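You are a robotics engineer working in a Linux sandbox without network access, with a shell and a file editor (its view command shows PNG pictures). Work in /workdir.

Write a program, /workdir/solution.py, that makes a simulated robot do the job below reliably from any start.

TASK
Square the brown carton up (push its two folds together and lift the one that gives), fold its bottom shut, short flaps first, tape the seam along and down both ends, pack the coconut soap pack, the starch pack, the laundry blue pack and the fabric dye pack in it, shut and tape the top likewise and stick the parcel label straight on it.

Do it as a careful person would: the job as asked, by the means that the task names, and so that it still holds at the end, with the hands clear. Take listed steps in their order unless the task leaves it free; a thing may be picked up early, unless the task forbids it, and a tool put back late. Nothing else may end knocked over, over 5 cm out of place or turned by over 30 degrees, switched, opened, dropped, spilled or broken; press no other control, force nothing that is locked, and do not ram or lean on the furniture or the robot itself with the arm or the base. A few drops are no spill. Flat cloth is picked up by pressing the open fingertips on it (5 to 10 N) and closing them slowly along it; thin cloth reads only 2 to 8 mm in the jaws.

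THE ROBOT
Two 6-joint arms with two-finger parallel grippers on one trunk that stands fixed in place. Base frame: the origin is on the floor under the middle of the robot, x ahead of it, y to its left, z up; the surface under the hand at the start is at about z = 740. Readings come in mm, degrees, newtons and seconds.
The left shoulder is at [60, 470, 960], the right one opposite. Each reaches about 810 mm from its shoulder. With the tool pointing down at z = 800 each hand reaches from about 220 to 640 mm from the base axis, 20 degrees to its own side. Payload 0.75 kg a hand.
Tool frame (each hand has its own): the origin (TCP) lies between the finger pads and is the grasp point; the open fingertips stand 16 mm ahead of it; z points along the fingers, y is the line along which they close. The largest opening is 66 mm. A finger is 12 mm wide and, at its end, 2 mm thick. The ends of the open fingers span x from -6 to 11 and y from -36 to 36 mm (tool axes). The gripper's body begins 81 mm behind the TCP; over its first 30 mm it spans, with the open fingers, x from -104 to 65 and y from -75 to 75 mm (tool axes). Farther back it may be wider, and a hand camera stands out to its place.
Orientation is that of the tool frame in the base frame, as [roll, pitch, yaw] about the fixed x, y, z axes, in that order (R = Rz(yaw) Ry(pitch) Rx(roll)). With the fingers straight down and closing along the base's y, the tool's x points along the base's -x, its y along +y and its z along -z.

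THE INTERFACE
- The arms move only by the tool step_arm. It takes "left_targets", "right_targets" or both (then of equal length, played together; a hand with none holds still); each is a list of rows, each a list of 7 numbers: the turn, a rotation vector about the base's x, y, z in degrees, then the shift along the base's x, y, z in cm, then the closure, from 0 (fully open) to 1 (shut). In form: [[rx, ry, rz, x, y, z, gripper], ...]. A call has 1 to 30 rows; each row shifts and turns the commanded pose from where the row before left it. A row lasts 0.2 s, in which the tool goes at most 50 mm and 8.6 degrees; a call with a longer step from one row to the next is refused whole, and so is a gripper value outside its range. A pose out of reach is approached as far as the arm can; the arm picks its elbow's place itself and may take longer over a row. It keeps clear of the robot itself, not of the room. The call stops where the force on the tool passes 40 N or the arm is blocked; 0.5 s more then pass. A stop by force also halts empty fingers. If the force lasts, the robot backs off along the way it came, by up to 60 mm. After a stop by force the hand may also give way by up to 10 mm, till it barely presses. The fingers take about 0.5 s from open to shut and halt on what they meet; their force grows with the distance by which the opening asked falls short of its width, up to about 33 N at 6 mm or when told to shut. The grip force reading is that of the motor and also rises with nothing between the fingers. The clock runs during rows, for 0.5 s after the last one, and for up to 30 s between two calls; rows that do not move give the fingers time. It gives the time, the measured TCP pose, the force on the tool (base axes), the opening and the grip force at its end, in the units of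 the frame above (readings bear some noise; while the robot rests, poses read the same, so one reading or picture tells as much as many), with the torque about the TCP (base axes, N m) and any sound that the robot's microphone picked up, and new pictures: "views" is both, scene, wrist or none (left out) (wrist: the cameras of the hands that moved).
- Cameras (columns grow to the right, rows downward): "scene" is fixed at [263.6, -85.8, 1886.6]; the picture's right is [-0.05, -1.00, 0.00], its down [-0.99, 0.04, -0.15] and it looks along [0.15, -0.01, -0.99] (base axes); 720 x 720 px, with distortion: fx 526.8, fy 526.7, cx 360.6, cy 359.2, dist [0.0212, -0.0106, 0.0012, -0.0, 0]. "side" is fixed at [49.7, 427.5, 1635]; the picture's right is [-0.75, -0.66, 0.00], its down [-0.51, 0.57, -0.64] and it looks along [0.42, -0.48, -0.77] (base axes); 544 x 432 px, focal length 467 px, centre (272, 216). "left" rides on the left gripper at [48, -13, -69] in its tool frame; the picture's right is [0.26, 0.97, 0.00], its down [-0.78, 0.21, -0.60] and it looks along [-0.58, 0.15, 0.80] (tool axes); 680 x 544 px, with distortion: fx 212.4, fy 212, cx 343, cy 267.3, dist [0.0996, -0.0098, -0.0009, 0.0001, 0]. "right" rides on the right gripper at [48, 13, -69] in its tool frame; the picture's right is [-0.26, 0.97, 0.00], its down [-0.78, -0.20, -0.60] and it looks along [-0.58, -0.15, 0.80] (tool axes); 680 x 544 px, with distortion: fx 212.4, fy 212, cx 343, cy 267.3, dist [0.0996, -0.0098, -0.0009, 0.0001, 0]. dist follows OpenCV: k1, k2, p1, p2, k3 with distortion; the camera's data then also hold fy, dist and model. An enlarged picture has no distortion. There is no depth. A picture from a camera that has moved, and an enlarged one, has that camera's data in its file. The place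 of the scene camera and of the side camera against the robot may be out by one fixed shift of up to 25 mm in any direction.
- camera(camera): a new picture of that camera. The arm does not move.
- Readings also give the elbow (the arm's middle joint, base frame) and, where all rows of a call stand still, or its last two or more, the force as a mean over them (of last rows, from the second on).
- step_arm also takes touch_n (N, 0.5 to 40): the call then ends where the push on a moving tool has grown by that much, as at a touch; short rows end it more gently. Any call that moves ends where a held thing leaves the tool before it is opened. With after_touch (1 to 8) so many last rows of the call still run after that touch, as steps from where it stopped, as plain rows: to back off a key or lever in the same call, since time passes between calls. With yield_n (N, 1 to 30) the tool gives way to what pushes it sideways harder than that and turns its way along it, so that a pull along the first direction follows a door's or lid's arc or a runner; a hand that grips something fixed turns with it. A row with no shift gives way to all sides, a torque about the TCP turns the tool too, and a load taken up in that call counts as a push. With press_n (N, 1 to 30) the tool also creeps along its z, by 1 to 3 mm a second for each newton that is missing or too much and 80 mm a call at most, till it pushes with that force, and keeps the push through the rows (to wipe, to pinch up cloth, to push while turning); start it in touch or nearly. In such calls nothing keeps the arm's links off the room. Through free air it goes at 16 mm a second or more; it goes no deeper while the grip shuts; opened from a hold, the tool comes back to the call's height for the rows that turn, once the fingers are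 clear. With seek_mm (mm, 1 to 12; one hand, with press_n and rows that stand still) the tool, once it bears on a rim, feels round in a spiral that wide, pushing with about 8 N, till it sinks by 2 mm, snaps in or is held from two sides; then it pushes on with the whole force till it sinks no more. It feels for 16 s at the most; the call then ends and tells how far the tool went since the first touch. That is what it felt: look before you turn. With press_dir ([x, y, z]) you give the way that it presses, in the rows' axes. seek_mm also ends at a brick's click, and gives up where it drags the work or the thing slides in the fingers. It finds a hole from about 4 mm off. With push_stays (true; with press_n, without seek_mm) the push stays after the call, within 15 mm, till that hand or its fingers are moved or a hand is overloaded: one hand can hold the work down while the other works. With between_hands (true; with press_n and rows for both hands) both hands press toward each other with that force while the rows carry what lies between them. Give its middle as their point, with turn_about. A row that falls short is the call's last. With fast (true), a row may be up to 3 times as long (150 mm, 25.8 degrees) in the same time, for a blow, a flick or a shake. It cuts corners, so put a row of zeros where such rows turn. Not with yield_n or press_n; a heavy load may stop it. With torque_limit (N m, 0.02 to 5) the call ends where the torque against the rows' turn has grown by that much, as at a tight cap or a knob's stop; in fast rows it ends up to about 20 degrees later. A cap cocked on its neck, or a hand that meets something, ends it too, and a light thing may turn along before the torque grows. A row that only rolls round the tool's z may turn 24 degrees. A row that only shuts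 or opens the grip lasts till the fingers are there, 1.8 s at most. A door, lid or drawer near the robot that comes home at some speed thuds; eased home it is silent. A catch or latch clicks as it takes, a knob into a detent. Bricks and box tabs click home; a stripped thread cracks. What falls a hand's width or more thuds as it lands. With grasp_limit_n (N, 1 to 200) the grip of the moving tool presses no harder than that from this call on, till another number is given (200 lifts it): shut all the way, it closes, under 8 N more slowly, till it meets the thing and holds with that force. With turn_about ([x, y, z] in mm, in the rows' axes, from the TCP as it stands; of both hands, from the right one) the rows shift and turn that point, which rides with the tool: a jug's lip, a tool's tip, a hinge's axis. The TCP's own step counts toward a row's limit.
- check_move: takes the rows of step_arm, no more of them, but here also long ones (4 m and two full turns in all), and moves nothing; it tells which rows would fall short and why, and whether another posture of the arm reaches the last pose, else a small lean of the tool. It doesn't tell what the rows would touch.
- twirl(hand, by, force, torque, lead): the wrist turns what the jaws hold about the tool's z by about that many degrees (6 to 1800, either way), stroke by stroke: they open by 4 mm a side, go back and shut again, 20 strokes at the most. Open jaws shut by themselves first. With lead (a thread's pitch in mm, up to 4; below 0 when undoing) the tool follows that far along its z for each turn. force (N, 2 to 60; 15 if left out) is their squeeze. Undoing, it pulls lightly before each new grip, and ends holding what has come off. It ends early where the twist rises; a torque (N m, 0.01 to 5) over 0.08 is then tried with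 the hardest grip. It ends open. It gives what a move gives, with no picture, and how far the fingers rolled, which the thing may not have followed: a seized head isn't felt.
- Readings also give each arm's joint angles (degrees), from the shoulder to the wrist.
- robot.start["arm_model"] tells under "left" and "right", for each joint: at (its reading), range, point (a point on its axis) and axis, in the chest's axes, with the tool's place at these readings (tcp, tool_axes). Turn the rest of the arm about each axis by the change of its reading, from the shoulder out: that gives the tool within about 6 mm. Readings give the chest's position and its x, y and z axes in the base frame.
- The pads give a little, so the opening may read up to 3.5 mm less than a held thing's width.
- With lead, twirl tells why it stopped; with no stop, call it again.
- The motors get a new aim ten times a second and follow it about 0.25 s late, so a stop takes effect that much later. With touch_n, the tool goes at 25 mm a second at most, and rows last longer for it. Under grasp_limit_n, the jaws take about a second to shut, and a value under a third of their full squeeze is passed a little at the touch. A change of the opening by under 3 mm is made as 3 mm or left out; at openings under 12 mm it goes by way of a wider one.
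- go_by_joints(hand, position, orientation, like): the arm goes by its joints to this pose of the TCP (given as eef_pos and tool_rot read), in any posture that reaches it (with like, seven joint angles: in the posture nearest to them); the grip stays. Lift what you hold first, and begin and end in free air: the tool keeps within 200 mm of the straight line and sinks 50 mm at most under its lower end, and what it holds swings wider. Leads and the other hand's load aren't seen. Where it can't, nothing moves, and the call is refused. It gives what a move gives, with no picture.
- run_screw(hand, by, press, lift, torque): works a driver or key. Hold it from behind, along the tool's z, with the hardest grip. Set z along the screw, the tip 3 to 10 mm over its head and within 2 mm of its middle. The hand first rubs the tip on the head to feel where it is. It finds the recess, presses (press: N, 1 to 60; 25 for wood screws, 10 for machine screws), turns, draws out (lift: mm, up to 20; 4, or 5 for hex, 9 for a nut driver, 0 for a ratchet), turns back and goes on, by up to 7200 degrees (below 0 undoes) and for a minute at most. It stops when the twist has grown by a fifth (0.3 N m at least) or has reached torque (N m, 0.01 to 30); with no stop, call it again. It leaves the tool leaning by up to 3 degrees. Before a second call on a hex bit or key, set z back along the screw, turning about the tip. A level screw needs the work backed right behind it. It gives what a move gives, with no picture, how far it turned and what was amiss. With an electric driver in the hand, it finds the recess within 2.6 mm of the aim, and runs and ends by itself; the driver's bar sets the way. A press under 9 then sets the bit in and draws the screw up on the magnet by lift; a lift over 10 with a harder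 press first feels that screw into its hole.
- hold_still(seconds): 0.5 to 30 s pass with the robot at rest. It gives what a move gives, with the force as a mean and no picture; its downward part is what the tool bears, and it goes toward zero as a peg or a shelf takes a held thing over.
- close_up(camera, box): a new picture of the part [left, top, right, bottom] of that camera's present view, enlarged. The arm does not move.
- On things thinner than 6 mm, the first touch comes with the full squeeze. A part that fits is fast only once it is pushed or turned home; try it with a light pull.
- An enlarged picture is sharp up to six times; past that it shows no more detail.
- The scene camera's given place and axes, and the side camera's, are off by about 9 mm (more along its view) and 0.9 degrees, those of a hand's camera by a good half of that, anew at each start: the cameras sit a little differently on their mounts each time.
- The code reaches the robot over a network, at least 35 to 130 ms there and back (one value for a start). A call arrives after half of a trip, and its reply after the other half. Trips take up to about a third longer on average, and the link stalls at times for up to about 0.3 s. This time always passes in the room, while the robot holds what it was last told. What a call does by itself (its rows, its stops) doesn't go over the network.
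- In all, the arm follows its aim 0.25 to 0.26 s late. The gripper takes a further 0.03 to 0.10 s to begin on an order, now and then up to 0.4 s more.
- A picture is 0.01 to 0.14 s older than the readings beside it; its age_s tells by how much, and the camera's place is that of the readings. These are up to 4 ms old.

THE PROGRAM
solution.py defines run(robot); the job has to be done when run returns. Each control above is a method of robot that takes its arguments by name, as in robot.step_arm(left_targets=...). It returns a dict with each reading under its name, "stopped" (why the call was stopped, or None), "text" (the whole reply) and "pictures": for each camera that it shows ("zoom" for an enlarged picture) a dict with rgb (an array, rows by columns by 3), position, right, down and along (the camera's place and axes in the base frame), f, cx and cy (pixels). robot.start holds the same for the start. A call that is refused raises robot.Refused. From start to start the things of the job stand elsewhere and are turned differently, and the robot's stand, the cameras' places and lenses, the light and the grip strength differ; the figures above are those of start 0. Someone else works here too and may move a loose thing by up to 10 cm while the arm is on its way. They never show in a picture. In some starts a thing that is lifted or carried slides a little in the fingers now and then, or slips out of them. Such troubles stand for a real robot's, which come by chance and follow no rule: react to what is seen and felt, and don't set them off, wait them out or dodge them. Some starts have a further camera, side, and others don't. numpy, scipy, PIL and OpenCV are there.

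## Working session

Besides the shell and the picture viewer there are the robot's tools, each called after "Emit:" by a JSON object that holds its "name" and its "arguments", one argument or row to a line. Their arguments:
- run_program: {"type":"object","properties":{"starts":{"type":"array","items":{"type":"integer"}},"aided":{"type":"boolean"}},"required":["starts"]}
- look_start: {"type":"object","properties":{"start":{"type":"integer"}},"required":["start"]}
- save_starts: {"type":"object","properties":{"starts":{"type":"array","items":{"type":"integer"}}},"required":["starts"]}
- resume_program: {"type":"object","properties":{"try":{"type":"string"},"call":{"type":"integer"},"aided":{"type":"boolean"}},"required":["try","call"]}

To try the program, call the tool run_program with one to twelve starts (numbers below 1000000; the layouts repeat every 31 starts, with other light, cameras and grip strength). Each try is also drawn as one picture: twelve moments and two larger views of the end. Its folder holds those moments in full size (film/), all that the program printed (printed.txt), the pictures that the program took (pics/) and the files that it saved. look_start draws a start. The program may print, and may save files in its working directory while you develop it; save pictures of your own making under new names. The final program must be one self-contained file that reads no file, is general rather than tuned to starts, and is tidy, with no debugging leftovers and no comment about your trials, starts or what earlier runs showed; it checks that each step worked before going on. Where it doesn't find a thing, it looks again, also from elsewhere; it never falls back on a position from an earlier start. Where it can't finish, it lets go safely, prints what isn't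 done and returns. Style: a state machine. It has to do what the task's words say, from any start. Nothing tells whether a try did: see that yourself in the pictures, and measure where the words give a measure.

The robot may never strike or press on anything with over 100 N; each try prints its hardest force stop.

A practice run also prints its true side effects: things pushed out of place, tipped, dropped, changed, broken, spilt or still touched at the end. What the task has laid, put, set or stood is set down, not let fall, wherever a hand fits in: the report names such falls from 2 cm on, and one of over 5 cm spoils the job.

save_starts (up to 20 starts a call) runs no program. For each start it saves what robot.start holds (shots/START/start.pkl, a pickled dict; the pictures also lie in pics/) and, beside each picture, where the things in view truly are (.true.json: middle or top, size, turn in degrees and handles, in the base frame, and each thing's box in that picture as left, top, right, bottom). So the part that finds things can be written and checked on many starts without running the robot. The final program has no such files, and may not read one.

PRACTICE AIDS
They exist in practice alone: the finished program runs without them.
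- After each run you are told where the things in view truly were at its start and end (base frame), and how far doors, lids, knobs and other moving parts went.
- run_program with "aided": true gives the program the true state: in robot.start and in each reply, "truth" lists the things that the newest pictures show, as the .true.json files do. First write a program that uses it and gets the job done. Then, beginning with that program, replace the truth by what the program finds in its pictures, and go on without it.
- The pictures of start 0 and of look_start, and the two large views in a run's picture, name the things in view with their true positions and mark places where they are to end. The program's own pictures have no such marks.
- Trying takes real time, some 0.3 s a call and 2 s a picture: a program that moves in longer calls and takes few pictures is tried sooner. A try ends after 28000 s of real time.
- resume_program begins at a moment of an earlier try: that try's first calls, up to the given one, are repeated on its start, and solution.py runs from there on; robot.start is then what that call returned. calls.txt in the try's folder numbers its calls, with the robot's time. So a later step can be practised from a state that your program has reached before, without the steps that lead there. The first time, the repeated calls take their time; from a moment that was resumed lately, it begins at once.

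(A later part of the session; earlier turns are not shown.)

Emit:
{"name": "run_program", "arguments": {
  "starts": [105,106,107,110,112,117,118,119,120,121,122,123],
  "aided": true
}}

```text
start 105: the program ran to its end; ended at 986 s after 496 calls; force stops 0; side effects: none; picture: runs/080_start105/film.png
truly, at the start (base frame, mm): brown carton middle [427.0, -72.0, 742.0], turned -73.0 degrees; coconut soap pack middle [553.0, 184.0, 762.0], turned 144.0 degrees; brown carton inside top [384.0, -85.0, 818.0], turned -73.0 degrees; starch pack middle [604.0, 255.0, 761.0], turned 144.0 degrees; laundry blue pack middle [449.0, 259.0, 759.0], turned 144.0 degrees; fabric dye pack middle [500.0, 330.0, 758.0], turned 144.0 degrees; parcel label middle [459.0, -578.0, 815.0], turned -97.0 degrees; brown carton back bottom flap middle [385.0, -241.0, 751.0], turned to 0.0 degrees (shut 90.0, open 0.0); brown carton back wall middle [470.0, -216.0, 751.0], turned to 178.0 degrees (shut 90.0, open 0.0); brown carton front bottom flap middle [342.0, -98.0, 742.0], turned to 0.0 degrees (shut 90.0, open 0.0); brown carton left bottom flap middle [336.0, -63.0, 748.0], turned to 0.0 degrees (shut 90.0, open 0.0); brown carton left wall middle [417.0, -39.0, 748.0], turned to 2.0 degrees (shut 90.0, open 0.0); brown carton back top flap middle [555.0, -190.0, 751.0], turned to 0.0 degrees (shut 90.0, open 0.0); brown carton front top flap middle [512.0, -47.0, 742.0], turned to 0.0 degrees (shut 90.0, open 0.0); brown carton left top flap middle [498.0, -14.0, 748.0], turned to 0.0 degrees (shut 90.0, open 0.0); blue tape gun middle [432.0, -405.0, 769.0], turned 4.0 degrees
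truly, at the end (base frame, mm): brown carton middle [336.0, -80.0, 792.0], turned 155.0 degrees; coconut soap pack middle [407.0, -72.0, 765.0], turned 158.0 degrees; brown carton inside top [369.0, -11.0, 748.0], turned 155.0 degrees; starch pack middle [431.0, -5.0, 764.0], turned 157.0 degrees; laundry blue pack middle [316.0, -18.0, 762.0], turned 155.0 degrees; fabric dye pack middle [343.0, 41.0, 761.0], turned 155.0 degrees; parcel label middle [378.0, 14.0, 845.0], turned -113.0 degrees; blue tape gun middle [441.0, -412.0, 769.0], turned -1.0 degrees; label feeder middle [485.0, -581.0, 777.0], turned -97.0 degrees; brown carton back top flap middle [387.0, 23.0, 843.0], turned to 90.3 degrees (shut 90.0, open 0.0); brown carton front top flap middle [352.0, -46.0, 843.0], turned to 90.3 degrees (shut 90.0, open 0.0); brown carton right top flap middle [303.0, 20.0, 839.0], turned to 90.0 degrees (shut 90.0, open 0.0); brown carton left top flap middle [436.0, -42.0, 839.0], turned to 90.0 degrees (shut 90.0, open 0.0); brown carton back wall middle [403.0, 58.0, 792.0], turned to 89.4 degrees (shut 90.0, open 0.0); goods tray middle [527.0, 257.0, 745.0], turned 54.0 degrees; brown carton right wall middle [269.0, 37.0, 792.0], turned to 90.6 degrees (shut 90.0, open 0.0)
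truly, parts that move: brown carton back bottom flap turns from 90 (shut) to 0 (open) degrees: 0 at the start, -7.8 to 90.7 on the way, 90 at the end; brown carton back wall turns from 90 (shut) to 0 (open) degrees: 178 at the start, 45 to 178 on the way, 89.4 at the end; brown carton front bottom flap turns from 90 (shut) to 0 (open) degrees: 0 at the start, -1.5 to 90.6 on the way, 90 at the end; brown carton left bottom flap turns from 90 (shut) to 0 (open) degrees: 0 at the start, 0 to 162.8 on the way, 89.7 at the end; brown carton left wall turns from 90 (shut) to 0 (open) degrees: 2 at the start, 2 to 135 on the way, 90.6 at the end; brown carton back top flap turns from 90 (shut) to 0 (open) degrees: 0 at the start, -74 to 90.6 on the way, 90.3 at the end; brown carton front top flap turns from 90 (shut) to 0 (open) degrees: 0 at the start, -63.6 to 90.7 on the way, 90.3 at the end; brown carton left top flap turns from 90 (shut) to 0 (open) degrees: 0 at the start, 0 to 136.7 on the way, 90 at the end

start 106: the program ran to its end; ended at 999 s after 493 calls; force stops 0; side effects: none; picture: runs/080_start106/film.png
truly, at the start (base frame, mm): brown carton middle [423.0, 9.0, 742.0], turned -109.0 degrees; coconut soap pack middle [547.0, 224.0, 762.0], turned -179.0 degrees; brown carton inside top [381.0, 24.0, 818.0], turned -109.0 degrees; starch pack middle [546.0, 312.0, 761.0], turned -179.0 degrees; laundry blue pack middle [419.0, 221.0, 759.0], turned -179.0 degrees; fabric dye pack middle [418.0, 309.0, 758.0], turned -179.0 degrees; parcel label middle [391.0, -489.0, 815.0], turned -90.0 degrees; brown carton back bottom flap middle [290.0, -103.0, 751.0], turned to 0.0 degrees (shut 90.0, open 0.0); brown carton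 back wall middle [373.0, -132.0, 751.0], turned to 178.0 degrees (shut 90.0, open 0.0); brown carton front bottom flap middle [339.0, 39.0, 742.0], turned to 0.0 degrees (shut 90.0, open 0.0); brown carton back top flap middle [457.0, -162.0, 751.0], turned to 0.0 degrees (shut 90.0, open 0.0); brown carton left bottom flap middle [354.0, 70.0, 748.0], turned to 0.0 degrees (shut 90.0, open 0.0); brown carton left wall middle [434.0, 42.0, 748.0], turned to 2.0 degrees (shut 90.0, open 0.0); brown carton front top flap middle [507.0, -20.0, 742.0], turned to 0.0 degrees (shut 90.0, open 0.0); brown carton left top flap middle [515.0, 14.0, 748.0], turned to 0.0 degrees (shut 90.0, open 0.0); goods tray middle [483.0, 266.0, 745.0], turned 91.0 degrees
truly, at the end (base frame, mm): brown carton middle [331.0, -90.0, 792.0], turned 154.0 degrees; coconut soap pack middle [401.0, -81.0, 765.0], turned 158.0 degrees; brown carton inside top [364.0, -21.0, 748.0], turned 154.0 degrees; starch pack middle [428.0, -15.0, 764.0], turned 156.0 degrees; laundry blue pack middle [309.0, -32.0, 762.0], turned 154.0 degrees; fabric dye pack middle [336.0, 27.0, 761.0], turned 154.0 degrees; parcel label middle [371.0, 12.0, 845.0], turned -114.0 degrees; label feeder middle [417.0, -489.0, 777.0], turned -90.0 degrees; blue tape gun middle [467.0, -341.0, 769.0], turned -1.0 degrees; brown carton front top flap middle [348.0, -56.0, 843.0], turned to 90.3 degrees (shut 90.0, open 0.0); brown carton back top flap middle [382.0, 14.0, 843.0], turned to 90.3 degrees (shut 90.0, open 0.0); brown carton left top flap middle [431.0, -53.0, 839.0], turned to 90.0 degrees (shut 90.0, open 0.0); goods tray middle [483.0, 266.0, 745.0], turned 91.0 degrees; brown carton right top flap middle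 [298.0, 10.0, 839.0], turned to 90.0 degrees (shut 90.0, open 0.0); brown carton back wall middle [398.0, 48.0, 792.0], turned to 89.7 degrees (shut 90.0, open 0.0); brown carton left wall middle [466.0, -69.0, 792.0], turned to 90.3 degrees (shut 90.0, open 0.0)
truly, parts that move: brown carton back bottom flap turns from 90 (shut) to 0 (open) degrees: 0 at the start, -7.5 to 90.8 on the way, 90 at the end; brown carton back wall turns from 90 (shut) to 0 (open) degrees: 178 at the start, 45 to 178 on the way, 89.7 at the end; brown carton front bottom flap turns from 90 (shut) to 0 (open) degrees: 0 at the start, -1.5 to 90.8 on the way, 90 at the end; brown carton back top flap turns from 90 (shut) to 0 (open) degrees: 0 at the start, -75.2 to 90.7 on the way, 90.3 at the end; brown carton left bottom flap turns from 90 (shut) to 0 (open) degrees: 0 at the start, 0 to 162.9 on the way, 89.7 at the end; brown carton left wall turns from 90 (shut) to 0 (open) degrees: 2 at the start, 2 to 135 on the way, 90.3 at the end; brown carton front top flap turns from 90 (shut) to 0 (open) degrees: 0 at the start, -65.2 to 90.6 on the way, 90.3 at the end; brown carton left top flap turns from 90 (shut) to 0 (open) degrees: 0 at the start, 0 to 136.7 on the way, 90 at the end

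start 107: the program ran to its end; ended at 1015 s after 499 calls; force stops 0; side effects: none; picture: runs/080_start107/film.png
truly, at the start (base frame, mm): brown carton middle [446.0, 140.0, 742.0], turned -90.0 degrees; coconut soap pack middle [585.0, 378.0, 762.0], turned 131.0 degrees; brown carton inside top [401.0, 140.0, 818.0], turned -90.0 degrees; starch pack middle [651.0, 436.0, 761.0], turned 131.0 degrees; laundry blue pack middle [501.0, 474.0, 759.0], turned 131.0 degrees; fabric dye pack middle [567.0, 532.0, 758.0], turned 131.0 degrees; parcel label middle [420.0, -372.0, 815.0], turned -90.0 degrees; brown carton back bottom flap middle [357.0, -10.0, 751.0], turned to 0.0 degrees (shut 90.0, open 0.0); goods tray middle [576.0, 455.0, 745.0], turned 41.0 degrees; brown carton back wall middle [446.0, -10.0, 751.0], turned to 178.0 degrees (shut 90.0, open 0.0); brown carton front bottom flap middle [357.0, 140.0, 742.0], turned to 0.0 degrees (shut 90.0, open 0.0); brown carton left bottom flap middle [361.0, 175.0, 748.0], turned to 0.0 degrees (shut 90.0, open 0.0); brown carton left wall middle [446.0, 175.0, 748.0], turned to 2.0 degrees (shut 90.0, open 0.0); blue tape gun middle [451.0, -215.0, 769.0], turned 0.0 degrees; brown carton back top flap middle [535.0, -10.0, 751.0], turned to 0.0 degrees (shut 90.0, open 0.0); orange t-shirt middle [404.0, 784.0, 776.0], its own corners (two of the hem, then the upper outer ends) [[325.0, 780.0, 745.0], [397.0, 788.0, 745.0], [453.0, 686.0, 745.0], [349.0, 861.0, 745.0]], the middle of its top edge [488.0, 761.0, 749.0], 20% lying open
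truly, at the end (base frame, mm): brown carton middle [348.0, -91.0, 792.0], turned 152.0 degrees; coconut soap pack middle [412.0, -85.0, 765.0], turned 155.0 degrees; brown carton inside top [385.0, -23.0, 748.0], turned 152.0 degrees; starch pack middle [449.0, -20.0, 764.0], turned 151.0 degrees; laundry blue pack middle [328.0, -24.0, 762.0], turned 151.0 degrees; fabric dye pack middle [361.0, 32.0, 761.0], turned 151.0 degrees; parcel label middle [405.0, 0.0, 845.0], turned 61.0 degrees; label feeder middle [445.0, -374.0, 777.0], turned -89.0 degrees; blue tape gun middle [460.0, -221.0, 769.0], turned 0.0 degrees; brown carton front top flap middle [366.0, -57.0, 843.0], turned to 90.4 degrees (shut 90.0, open 0.0); brown carton back top flap middle [404.0, 11.0, 843.0], turned to 90.4 degrees (shut 90.0, open 0.0); brown carton right top flap middle [320.0, 12.0, 838.0], turned to 91.0 degrees (shut 90.0, open 0.0); brown carton left top flap middle [450.0, -58.0, 839.0], turned to 90.9 degrees (shut 90.0, open 0.0); brown carton back wall middle [422.0, 44.0, 792.0], turned to 89.7 degrees (shut 90.0, open 0.0); brown carton left wall middle [483.0, -77.0, 792.0], turned to 90.3 degrees (shut 90.0, open 0.0); brown carton right wall middle [287.0, 30.0, 792.0], turned to 90.3 degrees (shut 90.0, open 0.0)
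truly, parts that move: brown carton back bottom flap turns from 90 (shut) to 0 (open) degrees: 0 at the start, -8 to 91.1 on the way, 90 at the end; brown carton back wall turns from 90 (shut) to 0 (open) degrees: 178 at the start, 45 to 178 on the way, 89.7 at the end; brown carton front bottom flap turns from 90 (shut) to 0 (open) degrees: 0 at the start, -1.5 to 91 on the way, 90 at the end; brown carton left bottom flap turns from 90 (shut) to 0 (open) degrees: 0 at the start, 0 to 167.9 on the way, 89.7 at the end; brown carton left wall turns from 90 (shut) to 0 (open) degrees: 2 at the start, 2 to 135 on the way, 90.3 at the end; brown carton back top flap turns from 90 (shut) to 0 (open) degrees: 0 at the start, -76 to 90.6 on the way, 90.4 at the end; brown carton left top flap turns from 90 (shut) to 0 (open) degrees: 0 at the start, 0 to 136.7 on the way, 90.9 at the end; brown carton front top flap turns from 90 (shut) to 0 (open) degrees: 0 at the start, -65.6 to 90.6 on the way, 90.4 at the end

start 110: the program ran to its end; ended at 1017 s after 500 calls; force stops 0; side effects: none; picture: runs/080_start110/film.png
truly, at the start (base frame, mm): brown carton middle [414.0, -11.0, 742.0], turned -83.0 degrees; coconut soap pack middle [464.0, 207.0, 762.0], turned 127.0 degrees; brown carton inside top [370.0, -16.0, 818.0], turned -83.0 degrees; starch pack middle [534.0, 259.0, 761.0], turned 127.0 degrees; laundry blue pack middle [387.0, 309.0, 759.0], turned 127.0 degrees; fabric dye pack middle [458.0, 362.0, 758.0], turned 127.0 degrees; parcel label middle [448.0, -511.0, 815.0], turned -88.0 degrees; brown carton back bottom flap middle [343.0, -170.0, 751.0], turned to 0.0 degrees (shut 90.0, open 0.0); brown carton back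 wall middle [431.0, -160.0, 751.0], turned to 178.0 degrees (shut 90.0, open 0.0); brown carton front bottom flap middle [326.0, -21.0, 742.0], turned to 0.0 degrees (shut 90.0, open 0.0); brown carton left bottom flap middle [326.0, 14.0, 748.0], turned to 0.0 degrees (shut 90.0, open 0.0); brown carton left wall middle [410.0, 24.0, 748.0], turned to 2.0 degrees (shut 90.0, open 0.0); brown carton back top flap middle [520.0, -149.0, 751.0], turned to 0.0 degrees (shut 90.0, open 0.0); brown carton front top flap middle [502.0, 0.0, 742.0], turned to 0.0 degrees (shut 90.0, open 0.0); brown carton left top flap middle [494.0, 34.0, 748.0], turned to 0.0 degrees (shut 90.0, open 0.0); goods tray middle [461.0, 284.0, 745.0], turned 37.0 degrees
truly, at the end (base frame, mm): brown carton middle [338.0, -83.0, 792.0], turned 152.0 degrees; coconut soap pack middle [407.0, -74.0, 765.0], turned 155.0 degrees; brown carton inside top [374.0, -15.0, 748.0], turned 152.0 degrees; starch pack middle [436.0, -11.0, 764.0], turned 155.0 degrees; laundry blue pack middle [321.0, -22.0, 762.0], turned 153.0 degrees; fabric dye pack middle [347.0, 40.0, 761.0], turned 152.0 degrees; parcel label middle [386.0, 12.0, 845.0], turned -118.0 degrees; blue tape gun middle [436.0, -353.0, 769.0], turned -8.0 degrees; label feeder middle [474.0, -510.0, 777.0], turned -88.0 degrees; brown carton front top flap middle [356.0, -50.0, 843.0], turned to 90.2 degrees (shut 90.0, open 0.0); goods tray middle [461.0, 284.0, 745.0], turned 37.0 degrees; brown carton left top flap middle [440.0, -50.0, 839.0], turned to 90.0 degrees (shut 90.0, open 0.0); brown carton back top flap middle [393.0, 18.0, 843.0], turned to 90.3 degrees (shut 90.0, open 0.0); brown carton right top flap middle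 [309.0, 19.0, 839.0], turned to 90.0 degrees (shut 90.0, open 0.0); brown carton back wall middle [411.0, 52.0, 792.0], turned to 89.6 degrees (shut 90.0, open 0.0); brown carton left wall middle [473.0, -68.0, 792.0], turned to 90.4 degrees (shut 90.0, open 0.0)
truly, parts that move: brown carton back bottom flap turns from 90 (shut) to 0 (open) degrees: 0 at the start, -7.3 to 90.7 on the way, 90 at the end; brown carton back wall turns from 90 (shut) to 0 (open) degrees: 178 at the start, 45 to 178 on the way, 89.6 at the end; brown carton front bottom flap turns from 90 (shut) to 0 (open) degrees: 0 at the start, -0.8 to 90.9 on the way, 90 at the end; brown carton left bottom flap turns from 90 (shut) to 0 (open) degrees: 0 at the start, 0 to 162.8 on the way, 89.7 at the end; brown carton left wall turns from 90 (shut) to 0 (open) degrees: 2 at the start, 2 to 135 on the way, 90.4 at the end; brown carton back top flap turns from 90 (shut) to 0 (open) degrees: 0 at the start, -77.5 to 90.6 on the way, 90.3 at the end; brown carton front top flap turns from 90 (shut) to 0 (open) degrees: 0 at the start, -67.8 to 90.6 on the way, 90.2 at the end; brown carton left top flap turns from 90 (shut) to 0 (open) degrees: 0 at the start, 0 to 136.7 on the way, 90 at the end

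start 112: the program ran to its end; ended at 974 s after 478 calls; force stops 0; side effects: none; picture: runs/080_start112/film.png
truly, at the start (base frame, mm): brown carton middle [427.0, -65.0, 742.0], turned -98.0 degrees; coconut soap pack middle [559.0, 328.0, 762.0], turned -69.0 degrees; brown carton inside top [382.0, -59.0, 818.0], turned -98.0 degrees; starch pack middle [477.0, 296.0, 761.0], turned -69.0 degrees; laundry blue pack middle [605.0, 208.0, 759.0], turned -69.0 degrees; fabric dye pack middle [523.0, 176.0, 758.0], turned -69.0 degrees; parcel label middle [484.0, -558.0, 815.0], turned -89.0 degrees; brown carton back bottom flap middle [317.0, -200.0, 751.0], turned to 0.0 degrees (shut 90.0, open 0.0); brown carton left bottom flap middle [348.0, -18.0, 748.0], turned to 0.0 degrees (shut 90.0, open 0.0); brown carton back wall middle [405.0, -213.0, 751.0], turned to 178.0 degrees (shut 90.0, open 0.0); brown carton left wall middle [432.0, -30.0, 748.0], turned to 2.0 degrees (shut 90.0, open 0.0); brown carton front bottom flap middle [339.0, -52.0, 742.0], turned to 0.0 degrees (shut 90.0, open 0.0); brown carton back top flap middle [493.0, -226.0, 751.0], turned to 0.0 degrees (shut 90.0, open 0.0); brown carton left top flap middle [516.0, -43.0, 748.0], turned to 0.0 degrees (shut 90.0, open 0.0); goods tray middle [541.0, 252.0, 745.0], turned -159.0 degrees; brown carton front top flap middle [514.0, -78.0, 742.0], turned to 0.0 degrees (shut 90.0, open 0.0)
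truly, at the end (base frame, mm): brown carton middle [338.0, -86.0, 792.0], turned 153.0 degrees; coconut soap pack middle [406.0, -78.0, 765.0], turned -22.0 degrees; brown carton inside top [373.0, -18.0, 748.0], turned 153.0 degrees; starch pack middle [436.0, -13.0, 764.0], turned -25.0 degrees; laundry blue pack middle [319.0, -24.0, 762.0], turned 154.0 degrees; fabric dye pack middle [347.0, 35.0, 761.0], turned -27.0 degrees; parcel label middle [382.0, 8.0, 845.0], turned -118.0 degrees; blue tape gun middle [435.0, -408.0, 769.0], turned -10.0 degrees; label feeder middle [510.0, -558.0, 777.0], turned -89.0 degrees; brown carton front top flap middle [356.0, -52.0, 843.0], turned to 90.3 degrees (shut 90.0, open 0.0); brown carton back top flap middle [392.0, 16.0, 843.0], turned to 90.3 degrees (shut 90.0, open 0.0); brown carton right top flap middle [308.0, 15.0, 839.0], turned to 90.0 degrees (shut 90.0, open 0.0); brown carton left top flap middle [440.0, -51.0, 839.0], turned to 90.0 degrees (shut 90.0, open 0.0); brown carton back wall middle [409.0, 50.0, 792.0], turned to 89.5 degrees (shut 90.0, open 0.0); goods tray middle [541.0, 252.0, 745.0], turned -159.0 degrees; brown carton left wall middle [474.0, -68.0, 792.0], turned to 90.5 degrees (shut 90.0, open 0.0)
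truly, parts that move: brown carton back bottom flap turns from 90 (shut) to 0 (open) degrees: 0 at the start, -7.5 to 90.8 on the way, 90 at the end; brown carton left bottom flap turns from 90 (shut) to 0 (open) degrees: 0 at the start, 0 to 162.7 on the way, 89.7 at the end; brown carton back wall turns from 90 (shut) to 0 (open) degrees: 178 at the start, 45 to 178 on the way, 89.5 at the end; brown carton left wall turns from 90 (shut) to 0 (open) degrees: 2 at the start, 2 to 135 on the way, 90.5 at the end; brown carton front bottom flap turns from 90 (shut) to 0 (open) degrees: 0 at the start, -1.5 to 90.9 on the way, 90 at the end; brown carton back top flap turns from 90 (shut) to 0 (open) degrees: 0 at the start, -77.6 to 90.6 on the way, 90.3 at the end; brown carton left top flap turns from 90 (shut) to 0 (open) degrees: 0 at the start, 0 to 136.7 on the way, 90 at the end; brown carton front top flap turns from 90 (shut) to 0 (open) degrees: 0 at the start, -65.3 to 90.6 on the way, 90.3 at the end

start 117: the program ran to its end; ended at 990 s after 492 calls; force stops 0; side effects: none; picture: runs/080_start117/film.png
truly, at the start (base frame, mm): brown carton middle [390.0, -56.0, 742.0], turned -103.0 degrees; coconut soap pack middle [550.0, 316.0, 762.0], turned -35.0 degrees; brown carton inside top [346.0, -47.0, 818.0], turned -103.0 degrees; starch pack middle [499.0, 244.0, 761.0], turned -35.0 degrees; laundry blue pack middle [655.0, 242.0, 759.0], turned -35.0 degrees; fabric dye pack middle [604.0, 170.0, 758.0], turned -35.0 degrees; parcel label middle [398.0, -620.0, 815.0], turned -67.0 degrees; orange t-shirt middle [404.0, 584.0, 776.0], its own corners (two of the hem, then the upper outer ends) [[325.0, 580.0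, 745.0], [397.0, 588.0, 745.0], [453.0, 486.0, 745.0], [349.0, 661.0, 745.0]], the middle of its top edge [488.0, 561.0, 749.0], 20% lying open; white wash basket middle [401.0, 575.0, 780.0], turned -90.0 degrees; brown carton back wall middle [357.0, -203.0, 751.0], turned to 178.0 degrees (shut 90.0, open 0.0); brown carton back bottom flap middle [270.0, -183.0, 751.0], turned to 0.0 degrees (shut 90.0, open 0.0); brown carton front bottom flap middle [303.0, -37.0, 742.0], turned to 0.0 degrees (shut 90.0, open 0.0); brown carton left wall middle [397.0, -22.0, 748.0], turned to 2.0 degrees (shut 90.0, open 0.0); brown carton left bottom flap middle [314.0, -3.0, 748.0], turned to 0.0 degrees (shut 90.0, open 0.0); brown carton back top flap middle [444.0, -222.0, 751.0], turned to 0.0 degrees (shut 90.0, open 0.0); brown carton front top flap middle [476.0, -76.0, 742.0], turned to 0.0 degrees (shut 90.0, open 0.0)
truly, at the end (base frame, mm): brown carton middle [332.0, -69.0, 792.0], turned 152.0 degrees; coconut soap pack middle [402.0, -64.0, 765.0], turned -24.0 degrees; brown carton inside top [368.0, -2.0, 748.0], turned 152.0 degrees; starch pack middle [432.0, 0.0, 764.0], turned -31.0 degrees; laundry blue pack middle [311.0, -5.0, 762.0], turned 150.0 degrees; fabric dye pack middle [341.0, 52.0, 761.0], turned -24.0 degrees; parcel label middle [378.0, 28.0, 845.0], turned -119.0 degrees; blue tape gun middle [459.0, -394.0, 769.0], turned 0.0 degrees; label feeder middle [422.0, -610.0, 777.0], turned -67.0 degrees; brown carton back top flap middle [387.0, 32.0, 843.0], turned to 90.3 degrees (shut 90.0, open 0.0); brown carton right top flap middle [303.0, 33.0, 839.0], turned to 90.0 degrees (shut 90.0, open 0.0); brown carton front top flap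 middle [350.0, -35.0, 843.0], turned to 90.3 degrees (shut 90.0, open 0.0); brown carton back wall middle [405.0, 66.0, 792.0], turned to 89.7 degrees (shut 90.0, open 0.0); brown carton left top flap middle [433.0, -36.0, 839.0], turned to 90.0 degrees (shut 90.0, open 0.0); brown carton right wall middle [270.0, 51.0, 792.0], turned to 90.3 degrees (shut 90.0, open 0.0); brown carton left wall middle [467.0, -55.0, 792.0], turned to 90.3 degrees (shut 90.0, open 0.0)
truly, parts that move: brown carton back wall turns from 90 (shut) to 0 (open) degrees: 178 at the start, 45 to 178 on the way, 89.7 at the end; brown carton back bottom flap turns from 90 (shut) to 0 (open) degrees: 0 at the start, -7.7 to 90.8 on the way, 90 at the end; brown carton front bottom flap turns from 90 (shut) to 0 (open) degrees: 0 at the start, -1.5 to 90.9 on the way, 90 at the end; brown carton left wall turns from 90 (shut) to 0 (open) degrees: 2 at the start, 2 to 135 on the way, 90.3 at the end; brown carton left bottom flap turns from 90 (shut) to 0 (open) degrees: 0 at the start, 0 to 164.4 on the way, 89.7 at the end; brown carton back top flap turns from 90 (shut) to 0 (open) degrees: 0 at the start, -72.6 to 90.7 on the way, 90.3 at the end; brown carton front top flap turns from 90 (shut) to 0 (open) degrees: 0 at the start, -61.1 to 90.7 on the way, 90.3 at the end; brown carton left top flap turns from 90 (shut) to 0 (open) degrees: 0 at the start, 0 to 136.7 on the way, 90 at the end

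start 118: the program ran to its end; ended at 1014 s after 499 calls; force stops 0; side effects: none; picture: runs/080_start118/film.png
truly, at the start (base frame, mm): brown carton middle [395.0, 127.0, 742.0], turned -65.0 degrees; coconut soap pack middle [601.0, 434.0, 762.0], turned -170.0 degrees; brown carton inside top [355.0, 109.0, 818.0], turned -65.0 degrees; starch pack middle [585.0, 521.0, 761.0], turned -170.0 degrees; laundry blue pack middle [475.0, 412.0, 759.0], turned -170.0 degrees; fabric dye pack middle [459.0, 498.0, 758.0], turned -170.0 degrees; parcel label middle [415.0, -413.0, 815.0], turned -104.0 degrees; brown carton front bottom flap middle [314.0, 90.0, 742.0], turned to 0.0 degrees (shut 90.0, open 0.0); brown carton left bottom flap middle [303.0, 124.0, 748.0], turned to 0.0 degrees (shut 90.0, open 0.0); brown carton back bottom flap middle [377.0, -46.0, 751.0], turned to 0.0 degrees (shut 90.0, open 0.0); brown carton left wall middle [380.0, 159.0, 748.0], turned to 2.0 degrees (shut 90.0, open 0.0); brown carton back wall middle [458.0, -9.0, 751.0], turned to 178.0 degrees (shut 90.0, open 0.0); brown carton left top flap middle [457.0, 195.0, 748.0], turned to 0.0 degrees (shut 90.0, open 0.0); brown carton front top flap middle [476.0, 165.0, 742.0], turned to 0.0 degrees (shut 90.0, open 0.0); brown carton back top flap middle [539.0, 29.0, 751.0], turned to 0.0 degrees (shut 90.0, open 0.0); blue tape gun middle [450.0, -186.0, 769.0], turned 0.0 degrees
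truly, at the end (base frame, mm): brown carton middle [338.0, -66.0, 792.0], turned 151.0 degrees; coconut soap pack middle [407.0, -59.0, 765.0], turned 157.0 degrees; brown carton inside top [374.0, 1.0, 748.0], turned 151.0 degrees; starch pack middle [440.0, 4.0, 764.0], turned 154.0 degrees; laundry blue pack middle [321.0, -2.0, 762.0], turned 153.0 degrees; fabric dye pack middle [348.0, 60.0, 761.0], turned 153.0 degrees; parcel label middle [390.0, 22.0, 845.0], turned 63.0 degrees; label feeder middle [440.0, -419.0, 777.0], turned -104.0 degrees; blue tape gun middle [456.0, -192.0, 769.0], turned -2.0 degrees; brown carton front top flap middle [356.0, -33.0, 843.0], turned to 90.3 degrees (shut 90.0, open 0.0); brown carton back top flap middle [394.0, 35.0, 843.0], turned to 90.3 degrees (shut 90.0, open 0.0); brown carton right top flap middle [310.0, 36.0, 839.0], turned to 90.1 degrees (shut 90.0, open 0.0); brown carton left top flap middle [440.0, -34.0, 839.0], turned to 90.0 degrees (shut 90.0, open 0.0); brown carton back wall middle [413.0, 68.0, 792.0], turned to 89.4 degrees (shut 90.0, open 0.0); brown carton right wall middle [277.0, 54.0, 792.0], turned to 90.6 degrees (shut 90.0, open 0.0); brown carton left wall middle [473.0, -52.0, 792.0], turned to 90.6 degrees (shut 90.0, open 0.0)
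truly, parts that move: brown carton front bottom flap turns from 90 (shut) to 0 (open) degrees: 0 at the start, -1.1 to 90.7 on the way, 90 at the end; brown carton left bottom flap turns from 90 (shut) to 0 (open) degrees: 0 at the start, 0 to 154.3 on the way, 89.7 at the end; brown carton back bottom flap turns from 90 (shut) to 0 (open) degrees: 0 at the start, -7.6 to 90.5 on the way, 90 at the end; brown carton left wall turns from 90 (shut) to 0 (open) degrees: 2 at the start, 2 to 135 on the way, 90.6 at the end; brown carton back wall turns from 90 (shut) to 0 (open) degrees: 178 at the start, 45 to 178 on the way, 89.4 at the end; brown carton left top flap turns from 90 (shut) to 0 (open) degrees: 0 at the start, 0 to 136.8 on the way, 90 at the end; brown carton front top flap turns from 90 (shut) to 0 (open) degrees: 0 at the start, -64.9 to 90.6 on the way, 90.3 at the end; brown carton back top flap turns from 90 (shut) to 0 (open) degrees: 0 at the start, -69.5 to 90.5 on the way, 90.3 at the end

start 119: the program ran to its end; ended at 1147 s after 577 calls; force stops 2, the hardest at 51 N; side effects: none; picture: runs/080_start119/film.png
truly, at the start (base frame, mm): brown carton middle [446.0, -10.0, 742.0], turned -90.0 degrees; coconut soap pack middle [422.0, 349.0, 762.0], turned -62.0 degrees; brown carton inside top [401.0, -10.0, 818.0], turned -90.0 degrees; starch pack middle [344.0, 308.0, 761.0], turned -62.0 degrees; laundry blue pack middle [481.0, 236.0, 759.0], turned -62.0 degrees; fabric dye pack middle [404.0, 195.0, 758.0], turned -62.0 degrees; parcel label middle [401.0, -515.0, 815.0], turned -98.0 degrees; brown carton back bottom flap middle [357.0, -160.0, 751.0], turned to 0.0 degrees (shut 90.0, open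 0.0); brown carton back wall middle [446.0, -160.0, 751.0], turned to 178.0 degrees (shut 90.0, open 0.0); goods tray middle [413.0, 272.0, 745.0], turned -152.0 degrees; brown carton front bottom flap middle [357.0, -10.0, 742.0], turned to 0.0 degrees (shut 90.0, open 0.0); brown carton left bottom flap middle [361.0, 25.0, 748.0], turned to 0.0 degrees (shut 90.0, open 0.0); brown carton left wall middle [446.0, 25.0, 748.0], turned to 2.0 degrees (shut 90.0, open 0.0); brown carton back top flap middle [535.0, -160.0, 751.0], turned to 0.0 degrees (shut 90.0, open 0.0); blue tape gun middle [438.0, -345.0, 769.0], turned 8.0 degrees; brown carton front top flap middle [535.0, -10.0, 742.0], turned to 0.0 degrees (shut 90.0, open 0.0)
truly, at the end (base frame, mm): brown carton middle [339.0, -86.0, 792.0], turned 155.0 degrees; coconut soap pack middle [406.0, -77.0, 765.0], turned -20.0 degrees; brown carton inside top [372.0, -17.0, 748.0], turned 155.0 degrees; laundry blue pack middle [315.0, -29.0, 762.0], turned -29.0 degrees; fabric dye pack middle [346.0, 29.0, 761.0], turned 154.0 degrees; parcel label middle [385.0, 10.0, 845.0], turned -117.0 degrees; label feeder middle [427.0, -518.0, 777.0], turned -98.0 degrees; blue tape gun middle [449.0, -347.0, 769.0], turned 4.0 degrees; goods tray middle [413.0, 272.0, 745.0], turned -152.0 degrees; brown carton front top flap middle [356.0, -52.0, 843.0], turned to 90.3 degrees (shut 90.0, open 0.0); brown carton back top flap middle [390.0, 17.0, 843.0], turned to 90.3 degrees (shut 90.0, open 0.0); brown carton right top flap middle [306.0, 14.0, 839.0], turned to 90.0 degrees (shut 90.0, open 0.0); brown carton left top flap middle [440.0, -48.0, 839.0], turned to 90.0 degrees (shut 90.0, open 0.0); brown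 carton back wall middle [406.0, 52.0, 792.0], turned to 89.5 degrees (shut 90.0, open 0.0); brown carton left wall middle [474.0, -65.0, 792.0], turned to 90.5 degrees (shut 90.0, open 0.0); brown carton right wall middle [272.0, 30.0, 792.0], turned to 90.5 degrees (shut 90.0, open 0.0)
truly, parts that move: brown carton back bottom flap turns from 90 (shut) to 0 (open) degrees: 0 at the start, -7.8 to 90.7 on the way, 90 at the end; brown carton back wall turns from 90 (shut) to 0 (open) degrees: 178 at the start, 45 to 178 on the way, 89.5 at the end; brown carton front bottom flap turns from 90 (shut) to 0 (open) degrees: 0 at the start, -1.5 to 90.8 on the way, 90 at the end; brown carton left bottom flap turns from 90 (shut) to 0 (open) degrees: 0 at the start, 0 to 159.4 on the way, 89.7 at the end; brown carton left wall turns from 90 (shut) to 0 (open) degrees: 2 at the start, 2 to 135 on the way, 90.5 at the end; brown carton back top flap turns from 90 (shut) to 0 (open) degrees: 0 at the start, -76.2 to 90.7 on the way, 90.3 at the end; brown carton front top flap turns from 90 (shut) to 0 (open) degrees: 0 at the start, -66.6 to 90.7 on the way, 90.3 at the end; brown carton left top flap turns from 90 (shut) to 0 (open) degrees: 0 at the start, 0 to 136.8 on the way, 90 at the end
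fetch_gun: stopped in row 9 (right hand): the force on the tool passed its limit at 51 N (the readings are from after the stop); the commanded pose is now the measured one.
fetch_gun: stopped in row 9 (right hand): the force on the tool passed its limit at 47 N (the readings are from after the stop); the commanded pose is now the measured one.
fetch_gun: the tape gun's handle is not in the fingers.

start 120: the program ran to its end; ended at 1152 s after 575 calls; force stops 0; side effects: none; picture: runs/080_start120/film.png
truly, at the start (base frame, mm): brown carton middle [496.0, 90.0, 742.0], turned -90.0 degrees; coconut soap pack middle [463.0, 314.0, 762.0], turned 77.0 degrees; brown carton inside top [451.0, 90.0, 818.0], turned -90.0 degrees; starch pack middle [548.0, 294.0, 761.0], turned 77.0 degrees; laundry blue pack middle [491.0, 438.0, 759.0], turned 77.0 degrees; fabric dye pack middle [577.0, 419.0, 758.0], turned 77.0 degrees; parcel label middle [470.0, -422.0, 815.0], turned -90.0 degrees; brown carton back bottom flap middle [407.0, -60.0, 751.0], turned to 0.0 degrees (shut 90.0, open 0.0); brown carton front bottom flap middle [407.0, 90.0, 742.0], turned to 0.0 degrees (shut 90.0, open 0.0); brown carton left bottom flap middle [411.0, 125.0, 748.0], turned to 0.0 degrees (shut 90.0, open 0.0); goods tray middle [520.0, 366.0, 745.0], turned -13.0 degrees; brown carton back wall middle [496.0, -60.0, 751.0], turned to 178.0 degrees (shut 90.0, open 0.0); brown carton left wall middle [496.0, 125.0, 748.0], turned to 2.0 degrees (shut 90.0, open 0.0); brown carton back top flap middle [585.0, -60.0, 751.0], turned to 0.0 degrees (shut 90.0, open 0.0); brown carton left top flap middle [581.0, 125.0, 748.0], turned to 0.0 degrees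 (shut 90.0, open 0.0); brown carton front top flap middle [585.0, 90.0, 742.0], turned to 0.0 degrees (shut 90.0, open 0.0)
truly, at the end (base frame, mm): brown carton middle [331.0, -91.0, 792.0], turned 155.0 degrees; coconut soap pack middle [396.0, -76.0, 765.0], turned -23.0 degrees; brown carton inside top [363.0, -21.0, 748.0], turned 155.0 degrees; starch pack middle [425.0, -11.0, 764.0], turned -23.0 degrees; laundry blue pack middle [306.0, -29.0, 762.0], turned -24.0 degrees; fabric dye pack middle [332.0, 34.0, 761.0], turned -24.0 degrees; parcel label middle [374.0, 2.0, 845.0], turned -113.0 degrees; label feeder middle [496.0, -422.0, 777.0], turned -90.0 degrees; blue tape gun middle [514.0, -268.0, 769.0], turned -1.0 degrees; brown carton front top flap middle [347.0, -56.0, 843.0], turned to 90.2 degrees (shut 90.0, open 0.0); brown carton back top flap middle [381.0, 13.0, 843.0], turned to 90.3 degrees (shut 90.0, open 0.0); brown carton right top flap middle [297.0, 9.0, 839.0], turned to 90.0 degrees (shut 90.0, open 0.0); brown carton left top flap middle [431.0, -52.0, 839.0], turned to 90.0 degrees (shut 90.0, open 0.0); brown carton back wall middle [397.0, 48.0, 792.0], turned to 89.5 degrees (shut 90.0, open 0.0); goods tray middle [520.0, 366.0, 745.0], turned -13.0 degrees; brown carton left wall middle [466.0, -69.0, 792.0], turned to 90.5 degrees (shut 90.0, open 0.0)
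truly, parts that move: brown carton back bottom flap turns from 90 (shut) to 0 (open) degrees: 0 at the start, -7.6 to 90.5 on the way, 90 at the end; brown carton front bottom flap turns from 90 (shut) to 0 (open) degrees: 0 at the start, -1.5 to 90.6 on the way, 90 at the end; brown carton left bottom flap turns from 90 (shut) to 0 (open) degrees: 0 at the start, 0 to 153.9 on the way, 89.7 at the end; brown carton back wall turns from 90 (shut) to 0 (open) degrees: 178 at the start, 45 to 178 on the way, 89.5 at the end; brown carton left wall turns from 90 (shut) to 0 (open) degrees: 2 at the start, 2 to 135 on the way, 90.5 at the end; brown carton back top flap turns from 90 (shut) to 0 (open) degrees: 0 at the start, -72.6 to 90.6 on the way, 90.3 at the end; brown carton left top flap turns from 90 (shut) to 0 (open) degrees: 0 at the start, 0 to 136.7 on the way, 90 at the end; brown carton front top flap turns from 90 (shut) to 0 (open) degrees: 0 at the start, -62.2 to 90.6 on the way, 90.2 at the end
fetch_pack: the laundry blue pack is not in the fingers.
check_seam: the tape does not cover the seam and both ends.

start 121: the program ran to its end; ended at 1000 s after 504 calls; force stops 1, the hardest at 40 N; side effects: none; picture: runs/080_start121/film.png
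truly, at the start (base frame, mm): brown carton middle [436.0, 77.0, 742.0], turned -101.0 degrees; coconut soap pack middle [565.0, 369.0, 762.0], turned -178.0 degrees; brown carton inside top [393.0, 86.0, 818.0], turned -101.0 degrees; starch pack middle [562.0, 457.0, 761.0], turned -178.0 degrees; laundry blue pack middle [438.0, 363.0, 759.0], turned -178.0 degrees; fabric dye pack middle [434.0, 451.0, 758.0], turned -178.0 degrees; parcel label middle [406.0, -469.0, 815.0], turned -73.0 degrees; brown carton back bottom flap middle [320.0, -52.0, 751.0], turned to 0.0 degrees (shut 90.0, open 0.0); brown carton back wall middle [407.0, -70.0, 751.0], turned to 178.0 degrees (shut 90.0, open 0.0); goods tray middle [500.0, 410.0, 745.0], turned 92.0 degrees; brown carton front bottom flap middle [349.0, 95.0, 742.0], turned to 0.0 degrees (shut 90.0, open 0.0); brown carton back top flap middle [494.0, -87.0, 751.0], turned to 0.0 degrees (shut 90.0, open 0.0); brown carton left bottom flap middle [360.0, 128.0, 748.0], turned to 0.0 degrees (shut 90.0, open 0.0); brown carton left wall middle [443.0, 112.0, 748.0], turned to 2.0 degrees (shut 90.0, open 0.0); brown carton front top flap middle [523.0, 60.0, 742.0], turned to 0.0 degrees (shut 90.0, open 0.0); brown carton left top flap middle [526.0, 95.0, 748.0], turned to 0.0 degrees (shut 90.0, open 0.0)
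truly, at the end (base frame, mm): brown carton middle [323.0, -88.0, 792.0], turned 151.0 degrees; coconut soap pack middle [390.0, -81.0, 765.0], turned 155.0 degrees; brown carton inside top [360.0, -21.0, 748.0], turned 151.0 degrees; starch pack middle [423.0, -17.0, 764.0], turned 152.0 degrees; laundry blue pack middle [305.0, -26.0, 762.0], turned 151.0 degrees; fabric dye pack middle [335.0, 30.0, 761.0], turned 152.0 degrees; parcel label middle [373.0, 8.0, 845.0], turned -119.0 degrees; label feeder middle [430.0, -462.0, 777.0], turned -73.0 degrees; blue tape gun middle [507.0, -274.0, 769.0], turned 11.0 degrees; brown carton front top flap middle [342.0, -55.0, 843.0], turned to 90.3 degrees (shut 90.0, open 0.0); brown carton left top flap middle [425.0, -57.0, 839.0], turned to 90.0 degrees (shut 90.0, open 0.0); brown carton back top flap middle [380.0, 12.0, 843.0], turned to 90.3 degrees (shut 90.0, open 0.0); brown carton right top flap middle [296.0, 14.0, 839.0], turned to 90.0 degrees (shut 90.0, open 0.0); brown carton back wall middle [398.0, 46.0, 792.0], turned to 89.7 degrees (shut 90.0, open 0.0); brown carton left wall middle [459.0, -75.0, 792.0], turned to 90.3 degrees (shut 90.0, open 0.0); goods tray middle [500.0, 410.0, 745.0], turned 92.0 degrees
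truly, parts that move: brown carton back bottom flap turns from 90 (shut) to 0 (open) degrees: 0 at the start, -7.6 to 90.9 on the way, 90 at the end; brown carton back wall turns from 90 (shut) to 0 (open) degrees: 178 at the start, 45 to 178 on the way, 89.7 at the end; brown carton front bottom flap turns from 90 (shut) to 0 (open) degrees: 0 at the start, -1.5 to 91 on the way, 90 at the end; brown carton back top flap turns from 90 (shut) to 0 (open) degrees: 0 at the start, -75.3 to 90.9 on the way, 90.3 at the end; brown carton left bottom flap turns from 90 (shut) to 0 (open) degrees: 0 at the start, 0 to 162.9 on the way, 89.7 at the end; brown carton left wall turns from 90 (shut) to 0 (open) degrees: 2 at the start, 2 to 135 on the way, 90.3 at the end; brown carton front top flap turns from 90 (shut) to 0 (open) degrees: 0 at the start, -63.8 to 90.8 on the way, 90.3 at the end; brown carton left top flap turns from 90 (shut) to 0 (open) degrees: 0 at the start, 0 to 136.8 on the way, 90 at the end
fold_long_flaps: stopped in row 10 (right hand): the force on the tool passed its limit at 40 N (the readings are from after the stop); the commanded pose is now the measured one.

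start 122: the program ran to its end; ended at 974 s after 481 calls; force stops 0; side effects: none; picture: runs/080_start122/film.png
truly, at the start (base frame, mm): brown carton middle [446.0, 40.0, 742.0], turned -90.0 degrees; coconut soap pack middle [442.0, 435.0, 762.0], turned -10.0 degrees; brown carton inside top [401.0, 40.0, 818.0], turned -90.0 degrees; starch pack middle [426.0, 348.0, 761.0], turned -10.0 degrees; laundry blue pack middle [568.0, 412.0, 759.0], turned -10.0 degrees; fabric dye pack middle [552.0, 325.0, 758.0], turned -10.0 degrees; parcel label middle [420.0, -472.0, 815.0], turned -90.0 degrees; brown carton back bottom flap middle [357.0, -110.0, 751.0], turned to 0.0 degrees (shut 90.0, open 0.0); brown carton back wall middle [446.0, -110.0, 751.0], turned to 178.0 degrees (shut 90.0, open 0.0); brown carton front bottom flap middle [357.0, 40.0, 742.0], turned to 0.0 degrees (shut 90.0, open 0.0); brown carton left bottom flap middle [361.0, 75.0, 748.0], turned to 0.0 degrees (shut 90.0, open 0.0); goods tray middle [497.0, 380.0, 745.0], turned -100.0 degrees; brown carton left wall middle [446.0, 75.0, 748.0], turned to 2.0 degrees (shut 90.0, open 0.0); brown carton back top flap middle [535.0, -110.0, 751.0], turned to 0.0 degrees (shut 90.0, open 0.0); brown carton left top flap middle [531.0, 75.0, 748.0], turned to 0.0 degrees (shut 90.0, open 0.0); brown carton front top flap middle [535.0, 40.0, 742.0], turned to 0.0 degrees (shut 90.0, open 0.0)
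truly, at the end (base frame, mm): brown carton middle [336.0, -79.0, 792.0], turned 153.0 degrees; coconut soap pack middle [403.0, -72.0, 765.0], turned -22.0 degrees; brown carton inside top [371.0, -10.0, 748.0], turned 153.0 degrees; starch pack middle [436.0, -6.0, 764.0], turned -29.0 degrees; laundry blue pack middle [314.0, -17.0, 762.0], turned -30.0 degrees; fabric dye pack middle [345.0, 42.0, 761.0], turned -27.0 degrees; parcel label middle [385.0, 17.0, 845.0], turned -118.0 degrees; label feeder middle [446.0, -472.0, 777.0], turned -90.0 degrees; blue tape gun middle [460.0, -314.0, 769.0], turned -1.0 degrees; brown carton front top flap middle [353.0, -45.0, 843.0], turned to 90.3 degrees (shut 90.0, open 0.0); brown carton back top flap middle [390.0, 24.0, 843.0], turned to 90.3 degrees (shut 90.0, open 0.0); brown carton right top flap middle [306.0, 23.0, 839.0], turned to 90.0 degrees (shut 90.0, open 0.0); brown carton left top flap middle [437.0, -44.0, 839.0], turned to 90.0 degrees (shut 90.0, open 0.0); goods tray middle [497.0, 380.0, 745.0], turned -100.0 degrees; brown carton back wall middle [407.0, 58.0, 792.0], turned to 89.7 degrees (shut 90.0, open 0.0); brown carton left wall middle [471.0, -62.0, 792.0], turned to 90.3 degrees (shut 90.0, open 0.0)
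truly, parts that move: brown carton back bottom flap turns from 90 (shut) to 0 (open) degrees: 0 at the start, -6.9 to 91.1 on the way, 90 at the end; brown carton back wall turns from 90 (shut) to 0 (open) degrees: 178 at the start, 45 to 178 on the way, 89.7 at the end; brown carton front bottom flap turns from 90 (shut) to 0 (open) degrees: 0 at the start, -1.5 to 91 on the way, 90 at the end; brown carton left bottom flap turns from 90 (shut) to 0 (open) degrees: 0 at the start, 0 to 163.7 on the way, 89.7 at the end; brown carton left wall turns from 90 (shut) to 0 (open) degrees: 2 at the start, 2 to 135 on the way, 90.3 at the end; brown carton back top flap turns from 90 (shut) to 0 (open) degrees: 0 at the start, -77.8 to 90.7 on the way, 90.3 at the end; brown carton left top flap turns from 90 (shut) to 0 (open) degrees: 0 at the start, 0 to 136.8 on the way, 90 at the end; brown carton front top flap turns from 90 (shut) to 0 (open) degrees: 0 at the start, -65.6 to 90.8 on the way, 90.3 at the end

start 123: the program ran to its end; ended at 962 s after 482 calls; force stops 0; side effects: none; picture: runs/080_start123/film.png
truly, at the start (base frame, mm): brown carton middle [472.0, 40.0, 742.0], turned -88.0 degrees; coconut soap pack middle [578.0, 283.0, 762.0], turned 142.0 degrees; brown carton inside top [427.0, 39.0, 818.0], turned -88.0 degrees; starch pack middle [632.0, 353.0, 761.0], turned 142.0 degrees; laundry blue pack middle [477.0, 362.0, 759.0], turned 142.0 degrees; fabric dye pack middle [531.0, 431.0, 758.0], turned 142.0 degrees; parcel label middle [445.0, -459.0, 815.0], turned -103.0 degrees; brown carton back bottom flap middle [388.0, -113.0, 751.0], turned to 0.0 degrees (shut 90.0, open 0.0); brown carton front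 bottom flap middle [383.0, 37.0, 742.0], turned to 0.0 degrees (shut 90.0, open 0.0); brown carton left bottom flap middle [385.0, 72.0, 748.0], turned to 0.0 degrees (shut 90.0, open 0.0); brown carton back wall middle [477.0, -110.0, 751.0], turned to 178.0 degrees (shut 90.0, open 0.0); brown carton left wall middle [470.0, 75.0, 748.0], turned to 2.0 degrees (shut 90.0, open 0.0); goods tray middle [555.0, 357.0, 745.0], turned 52.0 degrees; brown carton back top flap middle [565.0, -107.0, 751.0], turned to 0.0 degrees (shut 90.0, open 0.0); brown carton front top flap middle [560.0, 43.0, 742.0], turned to 0.0 degrees (shut 90.0, open 0.0); brown carton left top flap middle [555.0, 78.0, 748.0], turned to 0.0 degrees (shut 90.0, open 0.0)
truly, at the end (base frame, mm): brown carton middle [345.0, -88.0, 792.0], turned 152.0 degrees; coconut soap pack middle [408.0, -80.0, 765.0], turned 156.0 degrees; brown carton inside top [381.0, -20.0, 748.0], turned 152.0 degrees; starch pack middle [441.0, -14.0, 764.0], turned 153.0 degrees; laundry blue pack middle [325.0, -26.0, 762.0], turned 151.0 degrees; fabric dye pack middle [355.0, 33.0, 761.0], turned 153.0 degrees; parcel label middle [400.0, 3.0, 846.0], turned 63.0 degrees; label feeder middle [471.0, -465.0, 777.0], turned -103.0 degrees; blue tape gun middle [515.0, -288.0, 769.0], turned -5.0 degrees; brown carton front top flap middle [363.0, -55.0, 843.0], turned to 90.3 degrees (shut 90.0, open 0.0); brown carton back top flap middle [400.0, 13.0, 843.0], turned to 90.3 degrees (shut 90.0, open 0.0); brown carton right top flap middle [316.0, 14.0, 839.0], turned to 90.0 degrees (shut 90.0, open 0.0); brown carton left top flap middle [447.0, -55.0, 839.0], turned to 90.0 degrees (shut 90.0, open 0.0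); brown carton back wall middle [418.0, 47.0, 792.0], turned to 89.8 degrees (shut 90.0, open 0.0); brown carton left wall middle [480.0, -73.0, 792.0], turned to 90.2 degrees (shut 90.0, open 0.0); brown carton right wall middle [283.0, 32.0, 792.0], turned to 90.2 degrees (shut 90.0, open 0.0)
truly, parts that move: brown carton back bottom flap turns from 90 (shut) to 0 (open) degrees: 0 at the start, -7.1 to 91 on the way, 90 at the end; brown carton front bottom flap turns from 90 (shut) to 0 (open) degrees: 0 at the start, -1.5 to 91.1 on the way, 90 at the end; brown carton left bottom flap turns from 90 (shut) to 0 (open) degrees: 0 at the start, 0 to 163.5 on the way, 89.7 at the end; brown carton back wall turns from 90 (shut) to 0 (open) degrees: 178 at the start, 45 to 178 on the way, 89.8 at the end; brown carton left wall turns from 90 (shut) to 0 (open) degrees: 2 at the start, 2 to 135 on the way, 90.2 at the end; brown carton back top flap turns from 90 (shut) to 0 (open) degrees: 0 at the start, -72.9 to 90.7 on the way, 90.3 at the end; brown carton front top flap turns from 90 (shut) to 0 (open) degrees: 0 at the start, -63.4 to 90.7 on the way, 90.3 at the end; brown carton left top flap turns from 90 (shut) to 0 (open) degrees: 0 at the start, 0 to 136.7 on the way, 90 at the end
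```

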